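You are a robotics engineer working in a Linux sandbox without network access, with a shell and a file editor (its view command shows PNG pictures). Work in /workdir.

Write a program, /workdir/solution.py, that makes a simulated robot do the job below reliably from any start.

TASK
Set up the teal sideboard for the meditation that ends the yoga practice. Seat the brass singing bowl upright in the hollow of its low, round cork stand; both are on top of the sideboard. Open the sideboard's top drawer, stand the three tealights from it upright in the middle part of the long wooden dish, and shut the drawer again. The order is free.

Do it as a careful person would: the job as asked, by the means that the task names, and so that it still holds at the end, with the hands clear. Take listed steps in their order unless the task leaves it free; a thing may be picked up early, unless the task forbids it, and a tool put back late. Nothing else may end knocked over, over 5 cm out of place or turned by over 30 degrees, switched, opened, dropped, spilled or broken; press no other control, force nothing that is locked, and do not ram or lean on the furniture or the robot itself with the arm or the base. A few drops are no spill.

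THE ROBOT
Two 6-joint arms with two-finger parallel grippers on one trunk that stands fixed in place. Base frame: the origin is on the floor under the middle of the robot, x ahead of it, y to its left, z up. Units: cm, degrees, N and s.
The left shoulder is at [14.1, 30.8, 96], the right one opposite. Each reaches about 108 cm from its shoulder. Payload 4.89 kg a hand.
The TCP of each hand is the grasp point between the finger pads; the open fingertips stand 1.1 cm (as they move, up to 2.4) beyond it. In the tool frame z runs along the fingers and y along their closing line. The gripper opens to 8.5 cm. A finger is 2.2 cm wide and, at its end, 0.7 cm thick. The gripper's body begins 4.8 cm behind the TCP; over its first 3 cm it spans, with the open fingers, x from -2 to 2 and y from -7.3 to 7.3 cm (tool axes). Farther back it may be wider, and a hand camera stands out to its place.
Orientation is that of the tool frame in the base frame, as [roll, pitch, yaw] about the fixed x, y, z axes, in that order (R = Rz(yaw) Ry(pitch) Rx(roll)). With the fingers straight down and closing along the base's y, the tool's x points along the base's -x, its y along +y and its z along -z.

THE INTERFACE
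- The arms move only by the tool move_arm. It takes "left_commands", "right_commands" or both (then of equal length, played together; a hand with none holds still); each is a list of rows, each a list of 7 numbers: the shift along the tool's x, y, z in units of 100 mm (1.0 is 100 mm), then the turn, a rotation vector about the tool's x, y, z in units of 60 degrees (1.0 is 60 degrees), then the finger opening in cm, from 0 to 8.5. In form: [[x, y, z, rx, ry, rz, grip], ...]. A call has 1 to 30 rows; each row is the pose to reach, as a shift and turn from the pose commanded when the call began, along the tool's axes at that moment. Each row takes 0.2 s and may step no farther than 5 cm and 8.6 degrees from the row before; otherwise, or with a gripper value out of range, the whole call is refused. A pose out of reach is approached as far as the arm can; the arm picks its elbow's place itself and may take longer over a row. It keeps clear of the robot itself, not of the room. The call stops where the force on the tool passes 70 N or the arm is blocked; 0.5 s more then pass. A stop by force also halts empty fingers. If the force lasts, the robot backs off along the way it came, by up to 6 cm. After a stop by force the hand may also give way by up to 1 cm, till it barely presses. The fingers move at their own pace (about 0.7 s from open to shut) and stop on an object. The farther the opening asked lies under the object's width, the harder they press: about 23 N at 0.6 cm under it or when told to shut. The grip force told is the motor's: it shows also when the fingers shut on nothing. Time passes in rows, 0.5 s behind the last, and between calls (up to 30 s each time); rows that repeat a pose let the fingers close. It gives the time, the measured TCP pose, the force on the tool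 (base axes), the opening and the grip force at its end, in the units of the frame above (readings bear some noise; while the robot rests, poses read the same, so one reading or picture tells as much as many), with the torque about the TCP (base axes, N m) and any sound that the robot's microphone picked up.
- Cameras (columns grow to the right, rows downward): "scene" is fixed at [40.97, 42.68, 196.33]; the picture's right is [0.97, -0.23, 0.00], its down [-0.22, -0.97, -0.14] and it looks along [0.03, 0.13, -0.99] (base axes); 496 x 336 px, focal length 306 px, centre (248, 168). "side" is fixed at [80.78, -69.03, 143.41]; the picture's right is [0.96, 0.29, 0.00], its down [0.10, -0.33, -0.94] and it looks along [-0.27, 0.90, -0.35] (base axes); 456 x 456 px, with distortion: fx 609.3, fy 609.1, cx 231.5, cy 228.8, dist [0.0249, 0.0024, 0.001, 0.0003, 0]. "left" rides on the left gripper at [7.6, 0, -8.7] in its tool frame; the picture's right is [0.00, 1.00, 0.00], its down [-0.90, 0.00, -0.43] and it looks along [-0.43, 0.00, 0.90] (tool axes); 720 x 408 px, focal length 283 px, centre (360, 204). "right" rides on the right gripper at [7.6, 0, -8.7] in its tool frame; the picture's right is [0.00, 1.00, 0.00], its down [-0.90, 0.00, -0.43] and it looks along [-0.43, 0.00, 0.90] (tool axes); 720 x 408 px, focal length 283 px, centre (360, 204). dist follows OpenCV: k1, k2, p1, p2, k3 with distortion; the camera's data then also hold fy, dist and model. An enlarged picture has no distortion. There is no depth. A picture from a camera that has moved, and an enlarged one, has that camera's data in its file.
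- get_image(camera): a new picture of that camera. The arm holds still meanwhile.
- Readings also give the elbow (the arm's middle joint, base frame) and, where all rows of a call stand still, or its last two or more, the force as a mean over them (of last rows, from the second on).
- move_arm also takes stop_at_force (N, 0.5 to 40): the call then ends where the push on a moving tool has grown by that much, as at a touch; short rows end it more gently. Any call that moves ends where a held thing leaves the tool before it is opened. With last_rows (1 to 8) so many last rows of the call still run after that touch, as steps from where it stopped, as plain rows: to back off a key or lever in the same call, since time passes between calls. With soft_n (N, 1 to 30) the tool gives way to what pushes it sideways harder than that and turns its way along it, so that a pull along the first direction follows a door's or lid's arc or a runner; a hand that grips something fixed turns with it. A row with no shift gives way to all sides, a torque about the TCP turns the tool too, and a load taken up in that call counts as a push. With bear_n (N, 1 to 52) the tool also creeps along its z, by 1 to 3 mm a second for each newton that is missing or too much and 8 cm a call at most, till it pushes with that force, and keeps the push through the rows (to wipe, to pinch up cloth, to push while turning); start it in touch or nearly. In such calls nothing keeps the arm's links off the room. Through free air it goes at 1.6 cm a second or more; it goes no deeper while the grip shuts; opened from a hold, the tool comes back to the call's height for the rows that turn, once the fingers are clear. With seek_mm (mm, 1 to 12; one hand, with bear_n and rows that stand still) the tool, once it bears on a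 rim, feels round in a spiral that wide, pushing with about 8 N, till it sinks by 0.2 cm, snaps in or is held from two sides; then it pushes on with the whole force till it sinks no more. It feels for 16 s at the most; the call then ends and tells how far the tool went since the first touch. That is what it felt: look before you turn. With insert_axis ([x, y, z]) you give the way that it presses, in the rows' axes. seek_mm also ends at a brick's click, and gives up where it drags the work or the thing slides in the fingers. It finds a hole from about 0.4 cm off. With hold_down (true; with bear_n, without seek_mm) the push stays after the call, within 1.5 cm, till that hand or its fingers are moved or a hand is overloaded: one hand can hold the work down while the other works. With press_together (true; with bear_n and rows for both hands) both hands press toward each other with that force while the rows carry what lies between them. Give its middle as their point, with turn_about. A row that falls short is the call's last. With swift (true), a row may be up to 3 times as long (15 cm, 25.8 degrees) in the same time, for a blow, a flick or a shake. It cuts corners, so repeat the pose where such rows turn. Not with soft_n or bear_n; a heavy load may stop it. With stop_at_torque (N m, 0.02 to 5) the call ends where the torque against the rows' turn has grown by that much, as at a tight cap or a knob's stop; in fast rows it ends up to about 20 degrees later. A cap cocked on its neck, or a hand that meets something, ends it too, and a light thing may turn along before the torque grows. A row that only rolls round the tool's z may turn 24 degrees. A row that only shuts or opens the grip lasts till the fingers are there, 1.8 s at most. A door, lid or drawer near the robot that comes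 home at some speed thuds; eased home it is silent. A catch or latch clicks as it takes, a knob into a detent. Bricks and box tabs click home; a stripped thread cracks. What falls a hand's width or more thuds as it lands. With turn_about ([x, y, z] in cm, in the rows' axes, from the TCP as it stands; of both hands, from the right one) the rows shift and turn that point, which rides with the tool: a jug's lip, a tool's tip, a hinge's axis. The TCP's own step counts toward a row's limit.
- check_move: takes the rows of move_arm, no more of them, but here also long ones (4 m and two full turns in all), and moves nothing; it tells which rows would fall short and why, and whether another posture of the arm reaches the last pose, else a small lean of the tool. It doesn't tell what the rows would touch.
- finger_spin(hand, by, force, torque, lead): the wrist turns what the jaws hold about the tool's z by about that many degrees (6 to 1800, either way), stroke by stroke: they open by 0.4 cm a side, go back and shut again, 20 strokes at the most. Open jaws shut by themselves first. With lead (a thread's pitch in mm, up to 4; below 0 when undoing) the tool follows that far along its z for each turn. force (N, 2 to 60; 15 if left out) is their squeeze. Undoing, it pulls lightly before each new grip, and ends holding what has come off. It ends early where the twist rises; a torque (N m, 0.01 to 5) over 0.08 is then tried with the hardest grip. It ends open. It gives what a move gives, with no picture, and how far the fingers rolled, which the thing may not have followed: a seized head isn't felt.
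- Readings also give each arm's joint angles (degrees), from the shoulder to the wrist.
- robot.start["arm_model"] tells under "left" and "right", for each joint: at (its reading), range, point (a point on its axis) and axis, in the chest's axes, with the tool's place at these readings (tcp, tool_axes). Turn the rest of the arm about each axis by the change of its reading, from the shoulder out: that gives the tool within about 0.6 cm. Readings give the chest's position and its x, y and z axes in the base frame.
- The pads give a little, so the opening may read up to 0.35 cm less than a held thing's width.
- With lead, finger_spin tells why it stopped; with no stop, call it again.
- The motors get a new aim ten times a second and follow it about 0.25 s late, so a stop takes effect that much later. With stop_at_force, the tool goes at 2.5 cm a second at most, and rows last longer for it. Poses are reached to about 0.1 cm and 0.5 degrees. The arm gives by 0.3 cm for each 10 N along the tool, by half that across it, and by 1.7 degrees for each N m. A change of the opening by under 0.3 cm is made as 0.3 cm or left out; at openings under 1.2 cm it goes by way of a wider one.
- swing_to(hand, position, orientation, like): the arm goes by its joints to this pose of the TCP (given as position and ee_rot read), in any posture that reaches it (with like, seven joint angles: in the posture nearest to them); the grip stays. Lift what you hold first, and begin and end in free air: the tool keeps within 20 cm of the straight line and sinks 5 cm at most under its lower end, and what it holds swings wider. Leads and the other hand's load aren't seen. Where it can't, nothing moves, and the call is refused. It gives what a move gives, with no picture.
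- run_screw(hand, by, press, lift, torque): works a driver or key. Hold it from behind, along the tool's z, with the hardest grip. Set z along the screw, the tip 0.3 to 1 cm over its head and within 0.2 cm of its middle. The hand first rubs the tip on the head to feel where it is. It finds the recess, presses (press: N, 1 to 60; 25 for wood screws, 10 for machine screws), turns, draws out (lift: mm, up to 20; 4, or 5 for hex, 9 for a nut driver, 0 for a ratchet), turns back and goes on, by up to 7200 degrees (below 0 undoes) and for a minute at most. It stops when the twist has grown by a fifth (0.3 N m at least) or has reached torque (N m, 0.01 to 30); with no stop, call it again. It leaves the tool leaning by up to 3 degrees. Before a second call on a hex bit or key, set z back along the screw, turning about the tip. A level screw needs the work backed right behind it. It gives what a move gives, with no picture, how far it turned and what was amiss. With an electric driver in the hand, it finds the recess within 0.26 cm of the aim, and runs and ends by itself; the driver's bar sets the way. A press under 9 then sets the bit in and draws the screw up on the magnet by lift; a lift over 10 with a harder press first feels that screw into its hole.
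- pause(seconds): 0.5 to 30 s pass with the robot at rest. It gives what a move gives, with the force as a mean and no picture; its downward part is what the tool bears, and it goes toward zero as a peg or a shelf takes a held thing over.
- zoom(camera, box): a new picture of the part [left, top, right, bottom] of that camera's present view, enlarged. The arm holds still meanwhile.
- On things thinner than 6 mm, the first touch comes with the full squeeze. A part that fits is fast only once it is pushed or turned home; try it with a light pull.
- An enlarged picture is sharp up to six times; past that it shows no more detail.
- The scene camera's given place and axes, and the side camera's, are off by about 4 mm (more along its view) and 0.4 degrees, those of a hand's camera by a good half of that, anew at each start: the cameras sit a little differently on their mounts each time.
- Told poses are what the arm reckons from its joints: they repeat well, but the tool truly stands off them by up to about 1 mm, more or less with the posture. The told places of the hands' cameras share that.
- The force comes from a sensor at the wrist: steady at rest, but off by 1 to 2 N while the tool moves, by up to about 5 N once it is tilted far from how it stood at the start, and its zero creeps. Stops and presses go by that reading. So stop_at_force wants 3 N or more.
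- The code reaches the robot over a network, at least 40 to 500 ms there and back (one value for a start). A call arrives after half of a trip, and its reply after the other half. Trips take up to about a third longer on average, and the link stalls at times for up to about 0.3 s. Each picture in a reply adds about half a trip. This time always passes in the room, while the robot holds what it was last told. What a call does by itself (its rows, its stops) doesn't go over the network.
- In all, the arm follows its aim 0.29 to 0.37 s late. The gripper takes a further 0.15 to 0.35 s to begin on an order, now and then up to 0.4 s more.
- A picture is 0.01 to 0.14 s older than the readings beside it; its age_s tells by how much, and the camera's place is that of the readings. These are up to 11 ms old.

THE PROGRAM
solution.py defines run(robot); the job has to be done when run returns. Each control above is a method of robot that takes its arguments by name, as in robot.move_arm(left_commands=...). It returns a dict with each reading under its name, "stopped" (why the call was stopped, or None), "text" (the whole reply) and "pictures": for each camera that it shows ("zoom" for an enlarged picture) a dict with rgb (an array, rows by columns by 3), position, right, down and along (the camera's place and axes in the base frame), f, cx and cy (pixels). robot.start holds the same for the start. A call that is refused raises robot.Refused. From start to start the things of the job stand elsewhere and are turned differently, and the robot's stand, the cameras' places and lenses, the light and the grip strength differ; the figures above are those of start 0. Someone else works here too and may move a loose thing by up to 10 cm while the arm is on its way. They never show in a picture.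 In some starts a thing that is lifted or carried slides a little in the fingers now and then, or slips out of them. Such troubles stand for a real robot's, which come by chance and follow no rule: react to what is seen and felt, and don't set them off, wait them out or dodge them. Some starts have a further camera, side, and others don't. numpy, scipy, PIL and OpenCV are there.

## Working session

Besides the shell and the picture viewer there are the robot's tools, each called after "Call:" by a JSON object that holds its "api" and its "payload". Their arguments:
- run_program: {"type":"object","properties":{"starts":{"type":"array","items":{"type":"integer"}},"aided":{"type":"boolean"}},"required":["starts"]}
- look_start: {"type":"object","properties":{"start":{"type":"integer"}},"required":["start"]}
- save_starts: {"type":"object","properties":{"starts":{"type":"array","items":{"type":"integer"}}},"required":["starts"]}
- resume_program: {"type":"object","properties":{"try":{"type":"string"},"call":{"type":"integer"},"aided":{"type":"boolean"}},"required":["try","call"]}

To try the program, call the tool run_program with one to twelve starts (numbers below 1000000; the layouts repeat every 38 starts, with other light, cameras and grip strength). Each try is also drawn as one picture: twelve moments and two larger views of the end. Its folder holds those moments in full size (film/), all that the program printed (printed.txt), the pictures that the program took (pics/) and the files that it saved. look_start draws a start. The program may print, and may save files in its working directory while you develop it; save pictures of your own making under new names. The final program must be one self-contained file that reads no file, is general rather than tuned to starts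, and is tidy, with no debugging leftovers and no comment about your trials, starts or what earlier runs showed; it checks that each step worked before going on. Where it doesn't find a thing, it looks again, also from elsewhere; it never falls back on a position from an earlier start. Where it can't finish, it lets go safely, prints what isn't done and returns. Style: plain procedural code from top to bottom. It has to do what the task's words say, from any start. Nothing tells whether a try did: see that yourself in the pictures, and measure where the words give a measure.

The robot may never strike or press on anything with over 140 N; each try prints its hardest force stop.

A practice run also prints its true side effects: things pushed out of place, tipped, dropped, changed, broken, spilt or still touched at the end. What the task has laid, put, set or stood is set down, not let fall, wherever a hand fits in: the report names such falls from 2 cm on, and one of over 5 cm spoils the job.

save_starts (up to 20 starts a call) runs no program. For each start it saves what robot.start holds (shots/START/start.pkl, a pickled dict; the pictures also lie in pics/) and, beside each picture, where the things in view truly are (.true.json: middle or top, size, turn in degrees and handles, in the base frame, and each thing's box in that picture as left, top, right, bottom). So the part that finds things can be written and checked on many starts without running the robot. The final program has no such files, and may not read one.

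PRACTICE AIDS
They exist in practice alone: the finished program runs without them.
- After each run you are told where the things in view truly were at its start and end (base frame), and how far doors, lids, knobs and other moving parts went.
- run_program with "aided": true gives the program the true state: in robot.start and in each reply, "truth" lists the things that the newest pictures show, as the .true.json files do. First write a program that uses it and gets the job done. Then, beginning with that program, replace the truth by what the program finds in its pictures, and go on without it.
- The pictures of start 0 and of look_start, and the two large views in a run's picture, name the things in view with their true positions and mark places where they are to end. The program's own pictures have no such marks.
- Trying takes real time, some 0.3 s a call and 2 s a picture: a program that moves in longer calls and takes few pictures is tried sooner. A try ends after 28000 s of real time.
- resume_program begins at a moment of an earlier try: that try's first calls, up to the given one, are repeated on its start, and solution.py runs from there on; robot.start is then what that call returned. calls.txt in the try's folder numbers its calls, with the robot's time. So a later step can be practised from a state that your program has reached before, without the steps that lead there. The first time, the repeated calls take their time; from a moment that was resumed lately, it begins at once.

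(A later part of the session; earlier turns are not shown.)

```bash
cd /workdir; ls; ls src tools runs; wc -l src/*; cat src/a_head.py src/b_geom.py
```

```text
pics
runs
shots
solution.py
src
start0
tools
trace.txt
view
runs:
003_start1
004_start1
005_start1
006_start1
007_start7
008_start7
009_start1
010_start0
010_start1
011_start1
012_start1
013_start1
014_start25
015_start25
016_start9
017_start0
017_start18
017_start34
017_start7

src:
a_head.py
b_geom.py
c1_see.py
c2_find.py
d_motion.py
e_task.py
x_log.py
x_only_bowl.py
x_probe.py
x_truth.py

tools:
cam.py
g.py
lib0.py
mont.py
runlog.py
shots.py
summ.py
t_feas.py
t_feas2.py
t_geom.py
t_mount.py
t_outline.py
t_shape.py
t_survey.py
   46 src/a_head.py
  198 src/b_geom.py
  115 src/c1_see.py
  123 src/c2_find.py
  114 src/d_motion.py
  333 src/e_task.py
   28 src/x_log.py
    7 src/x_only_bowl.py
   21 src/x_probe.py
   36 src/x_truth.py
 1021 total
"""Sets up the teal sideboard for meditation.

The top drawer is opened, its three tealights are stood in the wooden dish, the drawer is shut, and
the singing bowl is seated in its cork stand.

Lengths are in cm and angles in degrees. A pose is [x, y, z, heading, tilt, roll]: the heading runs
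from the hand's camera to its fingers, and a tilt above zero points the fingers toward the heading.
"""
from itertools import product

import cv2
import numpy as np
from scipy.optimize import least_squares
from scipy.spatial.transform import Rotation

HANDS = ("left", "right")
UP = np.array([0.0, 0.0, 1.0])

# The furniture. Depths count from the shut drawer's knob into the sideboard.
TOP_Z = 90.5
FRAME_DEPTH = 36.3
KNOB_Z, KNOB_RADIUS, KNOB_SPACING = 80.0, 1.85, 13.7
DRAWER_TRAVEL, DRAWER_FLOOR_Z, DRAWER_HALF_WIDTH = 24.0, 74.4, 13.0

# The things of the job.
LIGHT_RADIUS, LIGHT_HEIGHT = 1.9, 1.65
DISH_FLOOR_Z, DISH_RIM_Z = 91.3, 95.55
SLOTS = (-6.0, 0.0, 6.0)
STAND_RADIUS, STAND_FLOOR_Z, STAND_RIM_Z = 6.0, 91.3, 92.5
BOWL_RADIUS, BOWL_RIM_RADIUS, BOWL_HEIGHT = 7.75, 7.15, 8.25

# The pale strip on the side of a wide open finger, in the tool frame.
STRIP_Y, STRIP_Z = (4.38, 4.95), (-2.6, 0.92)

# The way of working.
KNOB_OPENING = 6.0
LIGHT_OPENING, LIGHT_SQUEEZE, LIGHT_HELD = 5.0, 2.9, 3.3
BOWL_OPENING, BOWL_HELD = 3.5, 0.12
CARRY_Z, CROSSING_Z = 100.0, 104.0
FREE_DEPTH = FRAME_DEPTH - BOWL_RADIUS - 0.6


class Setback(Exception):
    """A step did not work."""


# ---------------------------------------------------------------- geometry

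def toward(angle):
    return np.array([np.cos(np.radians(angle)), np.sin(np.radians(angle)), 0.0])


def bearing(vector):
    return np.degrees(np.arctan2(vector[1], vector[0]))


def wrapped(angle):
    return (angle + 180.0) % 360.0 - 180.0


def gap(a, b):
    """The level distance between two points."""
    return float(np.hypot(a[0] - b[0], a[1] - b[1]))


def at_height(point, z):
    return np.array([point[0], point[1], z, *point[3:]])


def pose_at(position, heading, tilt=0.0):
    return np.array([*position, heading, tilt, 0.0])


def shifted(pose, shift):
    return np.concatenate([pose[:3] + shift, pose[3:]])


def tool_axes(pose):
    return Rotation.from_euler("ZYX", [pose[3], -pose[4], pose[5]], degrees=True).as_matrix() * [-1, 1, -1]


def pose_from(position, axes):
    heading, pitch, roll = Rotation.from_matrix(axes * [-1, 1, -1]).as_euler("ZYX", degrees=True)
    return np.array([*position, heading, -pitch, roll])


def turned(pose, turn, pivot):
    """The pose after a turn (a rotation vector) about a pivot."""
    matrix = Rotation.from_rotvec(turn, degrees=True).as_matrix()
    return pose_from(pivot + matrix @ (pose[:3] - pivot), matrix @ tool_axes(pose))


def spot(job, depth, side, z):
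    """A point given by its depth behind the shut drawer's knob and its way to the left of it."""
    return at_height(job["knob"] + depth * toward(job["yaw"]) + side * toward(job["yaw"] + 90), z)


def depth_of(job, point):
    return (np.asarray(point)[..., :3] - job["knob"]) @ toward(job["yaw"])


def side_of(job, point):
    return (np.asarray(point)[..., :3] - job["knob"]) @ toward(job["yaw"] + 90)


# ---------------------------------------------------------------- reach and clearance

def arm_measures(start, hand):
    """The lengths that decide what an arm reaches, from the robot's own model."""
    model = start["arm_model"][hand]
    base, shoulder, _, elbow, inner, middle, outer = np.array(model["point"])
    across = np.array(model["axis"][1])
    roll_axis = np.array(model["axis"][6])
    wrist = outer + ((middle - outer) @ roll_axis) * roll_axis
    links = [np.linalg.norm(np.cross(b - a, across)) for a, b in ((shoulder, elbow), (elbow, inner), (inner, wrist))]
    return {"base": base + start["chest position"], "offset": (wrist - base) @ across, "span": links[0] + links[1],
            "wrist": links[2], "tool": np.linalg.norm(np.array(model["tcp"]) - wrist)}


def posture(job, hand, pose):
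    """How much reach the arm has to spare at a pose, the bearing of the arm and the roll of its wrist."""
    arm, axes = job["arms"][hand], tool_axes(pose)
    wrist = pose[:3] - arm["tool"] * axes[:, 2] - arm["base"]
    plane = bearing(wrist) - np.degrees(np.arcsin(np.clip(arm["offset"] / np.hypot(*wrist[:2]), -1, 1)))
    across = toward(plane + 90)
    link = np.cross(axes[:, 2], across)
    link /= np.linalg.norm(link)
    spare = arm["span"] - np.linalg.norm(wrist - arm["offset"] * across - arm["wrist"] * link)
    twist = np.degrees(np.arctan2(np.cross(link, axes[:, 0]) @ axes[:, 2], -link @ axes[:, 0]))
    return spare, plane, twist


def reachable(job, hand, pose, margin=0.4):
    spare, _, twist = posture(job, hand, pose)
    return spare >= margin and abs(twist) <= 167


def lean_for(job, hand, pose, spare=0.4):
    """The turn back toward the shoulder (a rotation vector) that brings a pose within reach."""
    axis = toward(bearing(pose[:3] - job["arms"][hand]["base"]) - 90)
    for lean in np.arange(0.0, 30.0, 1.0):
        if posture(job, hand, turned(pose, lean * axis, pose[:3]))[0] >= spare:
            break
    return lean * axis


def leaned(job, hand, pose):
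    return turned(pose, lean_for(job, hand, pose), pose[:3])


def unwound(job, hand, pose):
    """The same pose, with its heading counted the way the wrist turns to it."""
    _, plane, twist = posture(job, hand, pose)
    return pose + [0, 0, 0, 360 * round((plane + twist - pose[3]) / 360), 0, 0]


def passable(job, hand, poses):
    """Whether the arm reaches all of these poses without unwinding its wrist between them."""
    return all(reachable(job, hand, pose, 0.8) for pose in poses) and np.ptp([unwound(job, hand, pose)[3] for pose in poses]) < 90


def fingertip(opening):
    """How far the fingertips stand beyond the TCP; they swing out as they close."""
    return np.sqrt(5.75 ** 2 - (opening / 2 - 0.57) ** 2) - 3.32


def hand_boxes(opening):
    """The gripper as boxes (x from, x to, y from, y to, z from, z to) in the tool frame."""
    half, tip = opening / 2, fingertip(opening)
    finger = [(-1.1, 1.1, half, half + 0.75, tip - 3.8, tip),
              (-1.1, 1.1, half, half + 1.25, tip - 4.2, tip - 0.7),
              (-1.4, 1.4, half, half + 3.2, tip - 5.8, tip - 4.2),
              (-1.9, 1.9, min(half, 0.5), half + 1.4, -8.0, tip - 4.2),
              (-0.8, 0.8, half + 1.8, (half + 10.1) / 2, -5.6, tip - 5.0),
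              (-0.8, 0.8, 3.0, 6.9, -8.6, -5.6)]
    other = [(x0, x1, -y1, -y0, z0, z1) for x0, x1, y0, y1, z0, z1 in finger]
    return finger + other + [(-1.9, 1.9, -4.2, 4.2, -9.5, -4.6)]


def hand_points(opening):
    """Points all over the gripper, its cable box, its camera and the wrist, in the tool frame."""
    boxes = hand_boxes(opening) + [(-5.6, -3.4, -1.7, 1.7, -12.2, -7.8), (6.3, 9.9, -2.3, 2.3, -11.6, -7.8)]
    points = []
    for box in boxes:
        grids = [np.linspace(low, high, 2 + int((high - low) / 1.3)) for low, high in zip(box[::2], box[1::2])]
        points += list(product(*grids))
    points += [(3.9 if z > -19 else 6.0) * toward(a) + z * UP for a in range(0, 360, 30) for z in np.arange(-9.3, -25, -1.7)]
    return np.array(points)


def block(centre, angle, half_length, half_width, radius, top):
    """An upright obstacle whose ground plan is a rectangle grown by a radius."""
    return centre[0], centre[1], angle, half_length, half_width, radius, top


def distances(points, blocks):
    """How far each point is from the nearest block; below zero inside one."""
    nearest = np.full(points.shape[:-1], np.inf)
    for x, y, angle, half_length, half_width, radius, top in blocks:
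        flat = points[..., :2] - (x, y)
        along = np.abs(flat @ toward(angle)[:2]) - half_length
        across = np.abs(flat @ toward(angle + 90)[:2]) - half_width
        aside = np.hypot(np.maximum(along, 0), np.maximum(across, 0)) + np.minimum(np.maximum(along, across), 0) - radius
        above = points[..., 2] - top
        nearest = np.minimum(nearest, np.where((aside > 0) & (above > 0), np.hypot(aside, above), np.maximum(aside, above)))
    return nearest


def clearance(pose, points, blocks):
    return float(distances(pose[:3] + points @ tool_axes(pose).T, blocks).min())


def furniture_blocks(job):
    """The sideboard, the mirror and the drawer. Floors lie 1 cm low, as fingertips work close over them."""
    yaw, front = job["yaw"], -job["opened"]
    blocks = [block(spot(job, 20.2, 0, 0), yaw, 20, 70, 0, TOP_Z - 1),
              block(spot(job, 0.5, 0, 0), yaw, 0.3, 70, 0, TOP_Z),
              block(spot(job, FRAME_DEPTH + 20, 0, 0), yaw, 20, 70, 0, 200),
              block(spot(job, front + 3.0, 0, 0), yaw, 0.8, 14.2, 0, 86.0),
              block(spot(job, front + 4.0, 0, 0), yaw, 0.6, 14.0, 0, 83.9),
              block(spot(job, front + 17, 0, 0), yaw, 13, 14.0, 0, DRAWER_FLOOR_Z - 1)]
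    return blocks + [block(spot(job, front + 17, side * (DRAWER_HALF_WIDTH + 0.5), 0), yaw, 13, 0.5, 0, 83.9) for side in (-1, 1)]


def dish_blocks(dish):
    """The dish's long walls, their inner slopes and its two ends."""
    along, across = toward(dish[3]), toward(dish[3] + 90)
    blocks = []
    for side in (-1, 1):
        blocks += [block(dish[:3] + side * 4.0 * across, dish[3], 13, 0, 0.55, DISH_RIM_Z),
                   block(dish[:3] + side * 3.4 * across, dish[3], 13, 0, 0.7, DISH_FLOOR_Z + 0.8),
                   block(dish[:3] + side * 14.6 * along, dish[3], 0, 0, 3.7, DISH_RIM_Z)]
    return blocks


def bowl_blocks(job):
    return [block(job["bowl"], 0, 0, 0, BOWL_RADIUS, job["bowl"][2] + 0.2)]


def room_blocks(job, lights=()):
    """All that the hand has to keep clear of, with the given tealights."""
    blocks = furniture_blocks(job) + dish_blocks(job["dish"]) + bowl_blocks(job)
    blocks += [block(job["stand"], 0, 0, 0, STAND_RADIUS, STAND_RIM_Z - 1)]
    return blocks + [block(light, 0, 0, 0, LIGHT_RADIUS, light[2]) for light in lights]
```

```bash
cd /workdir; cat src/c1_see.py src/c2_find.py
```

```text
# ---------------------------------------------------------------- pictures

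def project(view, points):
    rays = points - view["position"]
    depth = np.maximum(rays @ view["along"], 0.5)
    return np.stack([view["cx"] + view["f"] * (rays @ view["right"]) / depth - 0.5,
                     view["cy"] + view["f"] * (rays @ view["down"]) / depth - 0.5], axis=-1)


def sample(image, pixels):
    pixels = pixels.astype(np.float32)
    return cv2.remap(image, pixels[..., 0], pixels[..., 1], cv2.INTER_LINEAR)


def view_of(picture):
    """A picture with its camera, its warmth (red against blue) and its brightness, both as logarithms."""
    view = {key: np.array(picture[key], dtype=float) for key in ("position", "right", "down", "along", "f", "cx", "cy")}
    red, green, blue = np.moveaxis(cv2.GaussianBlur(picture["rgb"].astype(np.float32), (0, 0), 0.7) + 6, -1, 0)
    return {**view, "warmth": np.log(red / blue), "brightness": np.log(red + green + blue), "free": np.ones_like(red), "grey": 0.0}


def from_tool(view, pose):
    """A hand camera's view in the frame of its own tool."""
    axes = tool_axes(pose)
    return {**view, "position": (view["position"] - pose[:3]) @ axes, **{key: view[key] @ axes for key in ("right", "down", "along")}}


def hide_gripper(view, pose, opening):
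    own, hidden = from_tool(view, pose), np.zeros(view["free"].shape, np.uint8)
    for box in hand_boxes(opening):
        corners = project(own, np.array(list(product(box[0:2], box[2:4], box[4:6]))))
        cv2.fillConvexPoly(hidden, cv2.convexHull(corners.astype(np.int32)), 1)
    view["free"] = 1 - cv2.dilate(hidden, np.ones((5, 5), np.uint8)).astype(np.float32)


def rings(*levels, power=2.0):
    """A convex shape made of level rings (height, half length, half width); a higher power makes them boxier."""
    angles = np.linspace(0, 2 * np.pi, 90, endpoint=False)
    unit = [np.sign(wave) * np.abs(wave) ** (2 / power) for wave in (np.cos(angles), np.sin(angles))]
    return np.concatenate([np.column_stack([a * unit[0], b * unit[1], np.full(90, z)]) for z, a, b in levels])


def placed(points, state):
    """A shape's points at a state [x, y, z, angle, tip about x, tip about y]."""
    turn = Rotation.from_rotvec([state[4], state[5], 0], degrees=True) * Rotation.from_euler("z", state[3], degrees=True)
    return turn.apply(points) + state[:3]


def outline(view, shapes, state):
    """Points of the shapes that lie on their outlines in a view, and the outward directions there."""
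    points, outward = [], []
    for shape in shapes:
        pixels = project(view, placed(shape, state))
        hull = cv2.convexHull(pixels.astype(np.float32), returnPoints=False)[:, 0]
        hull = np.append(hull, hull[0])
        steps = np.diff(pixels[hull], axis=0)
        way = np.concatenate([[0], np.cumsum(np.linalg.norm(steps, axis=1))])
        marks = (np.arange(100) + 0.5) / 100 * way[-1]
        points.append(np.column_stack([np.interp(marks, way, column) for column in shape[hull].T]))
        across = steps[np.searchsorted(way, marks) - 1] @ [[0, -1], [1, 0]]
        outward.append(across / np.linalg.norm(across, axis=1, keepdims=True))
    return np.concatenate(points), np.concatenate(outward)


def fit_outline(view, image, shapes, guess, spread, reach, contrast):
    """Lays the shapes' outlines on the edges where an image falls off outward by some contrast.

    The spread tells how far each part of the state may stray from the guess, the reach how many pixels
    far the first edges are sought. Gives the state, the share of the outline in view, and the share of
    that which lies on an edge.
    """
    guess, spread = np.array(guess, dtype=float), np.array(spread, dtype=float)
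    change = np.zeros(6)
    for width in (reach, reach * 0.6, reach * 0.35, 3.0, 2.0, 2.0):
        state = guess + change * spread
        points, outward = outline(view, shapes, state)
        pixels = project(view, placed(points, state))
        steps = np.arange(-np.ceil(width) - 1.5, np.ceil(width) + 1.6, 0.25)
        lines = pixels[:, None] + steps[:, None] * outward[:, None]
        values, free = sample(image, lines), sample(view["free"], lines) > 0.99
        falls = (values[:, :-12] - values[:, 12:]) * free[:, :-12] * free[:, 12:]
        best = np.argmax(falls * np.exp(-0.5 * (steps[6:-6] / max(width, 2.0)) ** 2), axis=1)
        shown = free[:, len(steps) // 2]
        edges = shown & (falls[np.arange(len(best)), best] > contrast) & (best > 0) & (best < falls.shape[1] - 1)
        if edges.sum() < 12:
            return state, shown.mean(), 0.0
        targets = pixels + steps[6:-6][best, None] * outward

        def misses(change):
            off = ((project(view, placed(points[edges], guess + change * spread)) - targets[edges]) * outward[edges]).sum(axis=1)
            scale = max(width / 4, 0.6)
            return np.concatenate([np.sign(off) * np.sqrt(np.log1p((off / scale) ** 2)), change])

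        change = least_squares(misses, change, method="lm", max_nfev=100).x
    return guess + change * spread, shown.mean(), (np.abs(steps[6:-6][best[edges]]) < 1.3).sum() / shown.sum()


def mount_error(view, pose):
    """Judges a hand's camera by the pale strips on the wide open fingers.

    Gives how far it sits off its told place (tool frame), the warmth at which it shows grey, and how well the strips fit.
    """
    own = from_tool(view, pose)
    strips = [np.array(list(product([1.1], side * np.array(STRIP_Y), STRIP_Z))) for side in (-1, 1)]
    middle = np.array([[1.1, side * np.mean(STRIP_Y), z] for side in (-1, 1) for z in np.linspace(-1.8, -0.4, 6)])
    aside = np.sign(middle[:, 1:2]) * [0, 0.45, 0]
    shifts = np.array(list(product(np.arange(-0.7, 0.71, 0.07), np.arange(-0.6, 0.61, 0.06), [0])))
    inside, *beside = [sample(own["brightness"], project(own, shifts[:, None] + points)) for points in (middle, middle - aside, middle + aside)]
    shift = shifts[np.argmax(np.minimum(inside - np.maximum(*beside), 0.4).mean(axis=1))]
    lengthwise = np.arange(-1.4, -3.8, -0.02)
    profile = sample(own["brightness"], project(own, middle[::6, None] * [1, 1, 0] + shift + lengthwise[:, None] * UP)).mean(axis=0)
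    shift[2] = lengthwise[np.argmax(profile < profile[:15].mean() - 0.4 * (profile[:15].mean() - np.percentile(profile, 25)))] - STRIP_Z[0]
    state, _, share = fit_outline(own, own["brightness"], strips, [*shift, 0, 0, 0], [0.3, 0.3, 0.1, 0, 0, 0], 4, 0.05)
    return -state[:3], float(sample(own["warmth"], project(own, middle[None] + state[:3])).mean()), share


def flatten(view, origin, axes, halves, cell):
    """A grid of points on a plane, and the pixels at which a view shows them."""
    first, second = np.meshgrid(*[np.arange(-half, half + cell, cell) for half in halves])
    grid = origin + first[..., None] * axes[0] + second[..., None] * axes[1]
    return grid, project(view, grid)


def mean_under(values, free, kernel):
    """The mean of the values in view under a kernel at each place, and how much of the kernel is in view."""
    kernel = kernel.astype(np.float32) / kernel.sum()
    total, shown = [cv2.filter2D(layer, -1, kernel, borderType=cv2.BORDER_CONSTANT) for layer in (values * free, free)]
    return total / np.maximum(shown, 0.05), shown


def likely_places(view, image, ring, origin, axes, halves, angles, band, count):
    """The places and angles on a plane at which an image is highest inside a ring as against just outside."""
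    cell, size = band / 3, np.abs(ring[:, :2]).max() + band
    grid, pixels = flatten(view, origin, axes, np.add(halves, size), cell)
    values, free = sample(image, pixels), sample(view["free"], pixels)
    margin, scores = int(size / cell), []
    for angle in angles:
        body = np.zeros((2 * margin + 3, 2 * margin + 3), np.uint8)
        cv2.fillConvexPoly(body, np.round((placed(ring, [0, 0, 0, angle, 0, 0])[:, :2] / cell + margin + 1) * 16).astype(np.int32), 1, shift=4)
        brush = cv2.getStructuringElement(cv2.MORPH_ELLIPSE, (7, 7))
        inside, shown = mean_under(values, free, body - cv2.erode(body, brush))
        outside, _ = mean_under(values, free, cv2.dilate(body, brush) - body)
        scores.append(((inside - outside) * np.clip(2.5 * shown - 0.5, 0, 1))[margin:-margin, margin:-margin])
    grid, score, best = grid[margin:-margin, margin:-margin], np.max(scores, axis=0), np.argmax(scores, axis=0)
    places = []
    while len(places) < count and score.max() > 0.04:
        peak = np.unravel_index(np.argmax(score), score.shape)
        places.append(np.array([*grid[peak], angles[best[peak]] + bearing(axes[0]), 0, 0]))
        score[np.linalg.norm(grid - grid[peak], axis=-1) < 3] = 0
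    return places


def pixels_of(view, point, length):
    """How many pixels a length at a point covers."""
    return length * float(view["f"]) / max((point[:3] - view["position"]) @ view["along"], 1.0)


def best_fits(view, image, shape, places, spread, reach):
    """The places at which a shape's outline really shows, refined, the best first."""
    fits = [fit_outline(view, image, [shape], place, spread, np.clip(pixels_of(view, place, reach), 4, 25), 0.06) for place in places]
    return [(state, share) for state, shown, share in sorted(fits, key=lambda fit: -fit[2]) if shown > 0.25 and share > 0.55]


def level_axes(job):
    return toward(job["yaw"]), toward(job["yaw"] + 90)


def warm(view):
    """Wood, cork, brass and the knob are all warmer than the teal paint."""
    return np.clip(view["warmth"] - view["grey"], -0.8, 1.0)


def find_on_top(view, job, name, anywhere=False):
    """The state of the dish, the stand or the bowl: at its known place, else near it; None if it does not show."""
    shape, z, spread = {"dish": (rings((0, 18.05, 4.55), (-1.5, 17.2, 4.35), (-3.05, 15.5, 3.93), power=2.5), DISH_RIM_Z, [1, 1, 0, 3, 0, 0]),
                        "stand": (rings((-0.5, 6, 6), (0, 5.1, 5.1), (-2, 6, 6)), STAND_RIM_Z, [1, 1, 0, 0, 0, 0]),
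                        "bowl": (rings((0, 7.45, 7.45), (-1.6, 7.7, 7.7), (-3.2, 7.78, 7.78), (-4.7, 7.3, 7.3), (-5.9, 6.4, 6.4)),
                                 TOP_Z + BOWL_HEIGHT, [1, 1, 1, 0, 3, 3])}[name]
    image, middle, halves = warm(view), spot(job, 19, 0, z), (16, 70)
    if anywhere:
        spread = np.multiply(spread, [1, 1, 0, 1, 0, 0])
    else:
        fits = best_fits(view, image, shape, [job[name]], spread, 1.0)
        if fits and fits[0][1] > 0.7:
            return fits[0][0]
        middle, halves = spot(job, 19, side_of(job, job[name]), z), (16, 14)
    angles = np.arange(-90, 90, 4.0) if name == "dish" else [0.0]
    places = likely_places(view, image, shape[:90], middle, level_axes(job), halves, angles, 1.0, 4)
    fits = best_fits(view, image, shape, places, spread, 1.0)
    return fits[0][0] if fits else None


def find_knob(view, job, near, halves):
    """The middle of the top drawer's knob, sought on the sideboard's front round a point; None if it does not show."""
    heights = np.linspace(-0.98, 0.98, 11)
    shape = rings(*[(KNOB_RADIUS * up, KNOB_RADIUS * wide, wide) for up, wide in zip(heights, np.sqrt(1 - heights ** 2))])
    places = likely_places(view, warm(view), rings((0, KNOB_RADIUS, KNOB_RADIUS)), near, (toward(job["yaw"] + 90), UP), halves, [0.0], 0.5, 4)
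    for place in places:
        place[:3] = view["position"] + (place[:3] - view["position"]) * (KNOB_Z - view["position"][2]) / (place[2] - view["position"][2])
    fits = best_fits(view, warm(view), shape, places, [1, 1, 0, 0, 0, 0], 0.6)
    return fits[0][0][:3] if fits else None


def find_lights(view, middle, axes, halves, count=5):
    """The middles of the tealights' tops on a level plane round a point. They are the plain grey discs."""
    image, top = -np.abs(warm(view)), rings((0, LIGHT_RADIUS, LIGHT_RADIUS))
    places = likely_places(view, image, top, middle, axes, halves, [0.0], 0.6, count)
    lights = []
    for state, share in best_fits(view, image, top, places, [1, 1, 0, 0, 0, 0], 0.6):
        pixels = project(view, placed(top * 0.6, state))[None]
        free = sample(view["free"], pixels) > 0.99
        if free.any() and np.median(sample(image, pixels)[free]) > -0.25 and all(gap(state, light) > 3 for light in lights):
            lights.append(state[:3])
    return lights


def find_front(view):
    """Where the sideboard stands, by the lace runner along the front of its teal top: a first guess of the knob, and the yaw."""
    cell, length, width = 0.6, 108, 8.6
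    grid, pixels = flatten(view, np.array([70.0, 0.0, TOP_Z]), np.eye(3), (75, 130), cell)
    free, warmth = sample(view["free"], pixels), sample(view["warmth"], pixels)
    pattern = np.sqrt(np.maximum(cv2.cornerMinEigenVal(view["brightness"], 5, 1), 0))
    pattern = np.clip(sample(pattern / np.percentile(pattern, 97), pixels), 0, 1)
    usual = np.median(warmth[free > 0.5])
    lace, teal = pattern * np.exp(-((warmth - usual) / 0.4) ** 2), np.clip((usual - warmth) / 0.5, 0, 1) * (1 - pattern)
    first, second = np.meshgrid(*[np.arange(-100, 101) * cell] * 2)
    best = (0.0, None, None)
    for yaw in np.arange(-60, 60.1, 1.0):
        depth, side = (first * toward(angle)[0] + second * toward(angle)[1] for angle in (yaw, yaw + 90))
        runner, behind = (np.abs(depth) < width / 2) & (np.abs(side) < length / 2), (np.abs(depth - 18) < 12) & (np.abs(side) < length / 2)
        around = (np.abs(depth) < width / 2 + 3) & (np.abs(side) < length / 2 + 6) & ~runner
        (inside, shown), (outside, _), (paint, _) = mean_under(lace, free, runner), mean_under(lace, free, around), mean_under(teal, free, behind)
        score = (inside - outside) * np.minimum(paint, 0.3) * np.sqrt(np.maximum(shown, 0))
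        peak = np.unravel_index(np.argmax(score), score.shape)
        if score[peak] > best[0]:
            best = (score[peak], at_height(grid[peak] - 5.2 * toward(yaw) + 2.3 * toward(yaw + 90), KNOB_Z), yaw)
    return best
```

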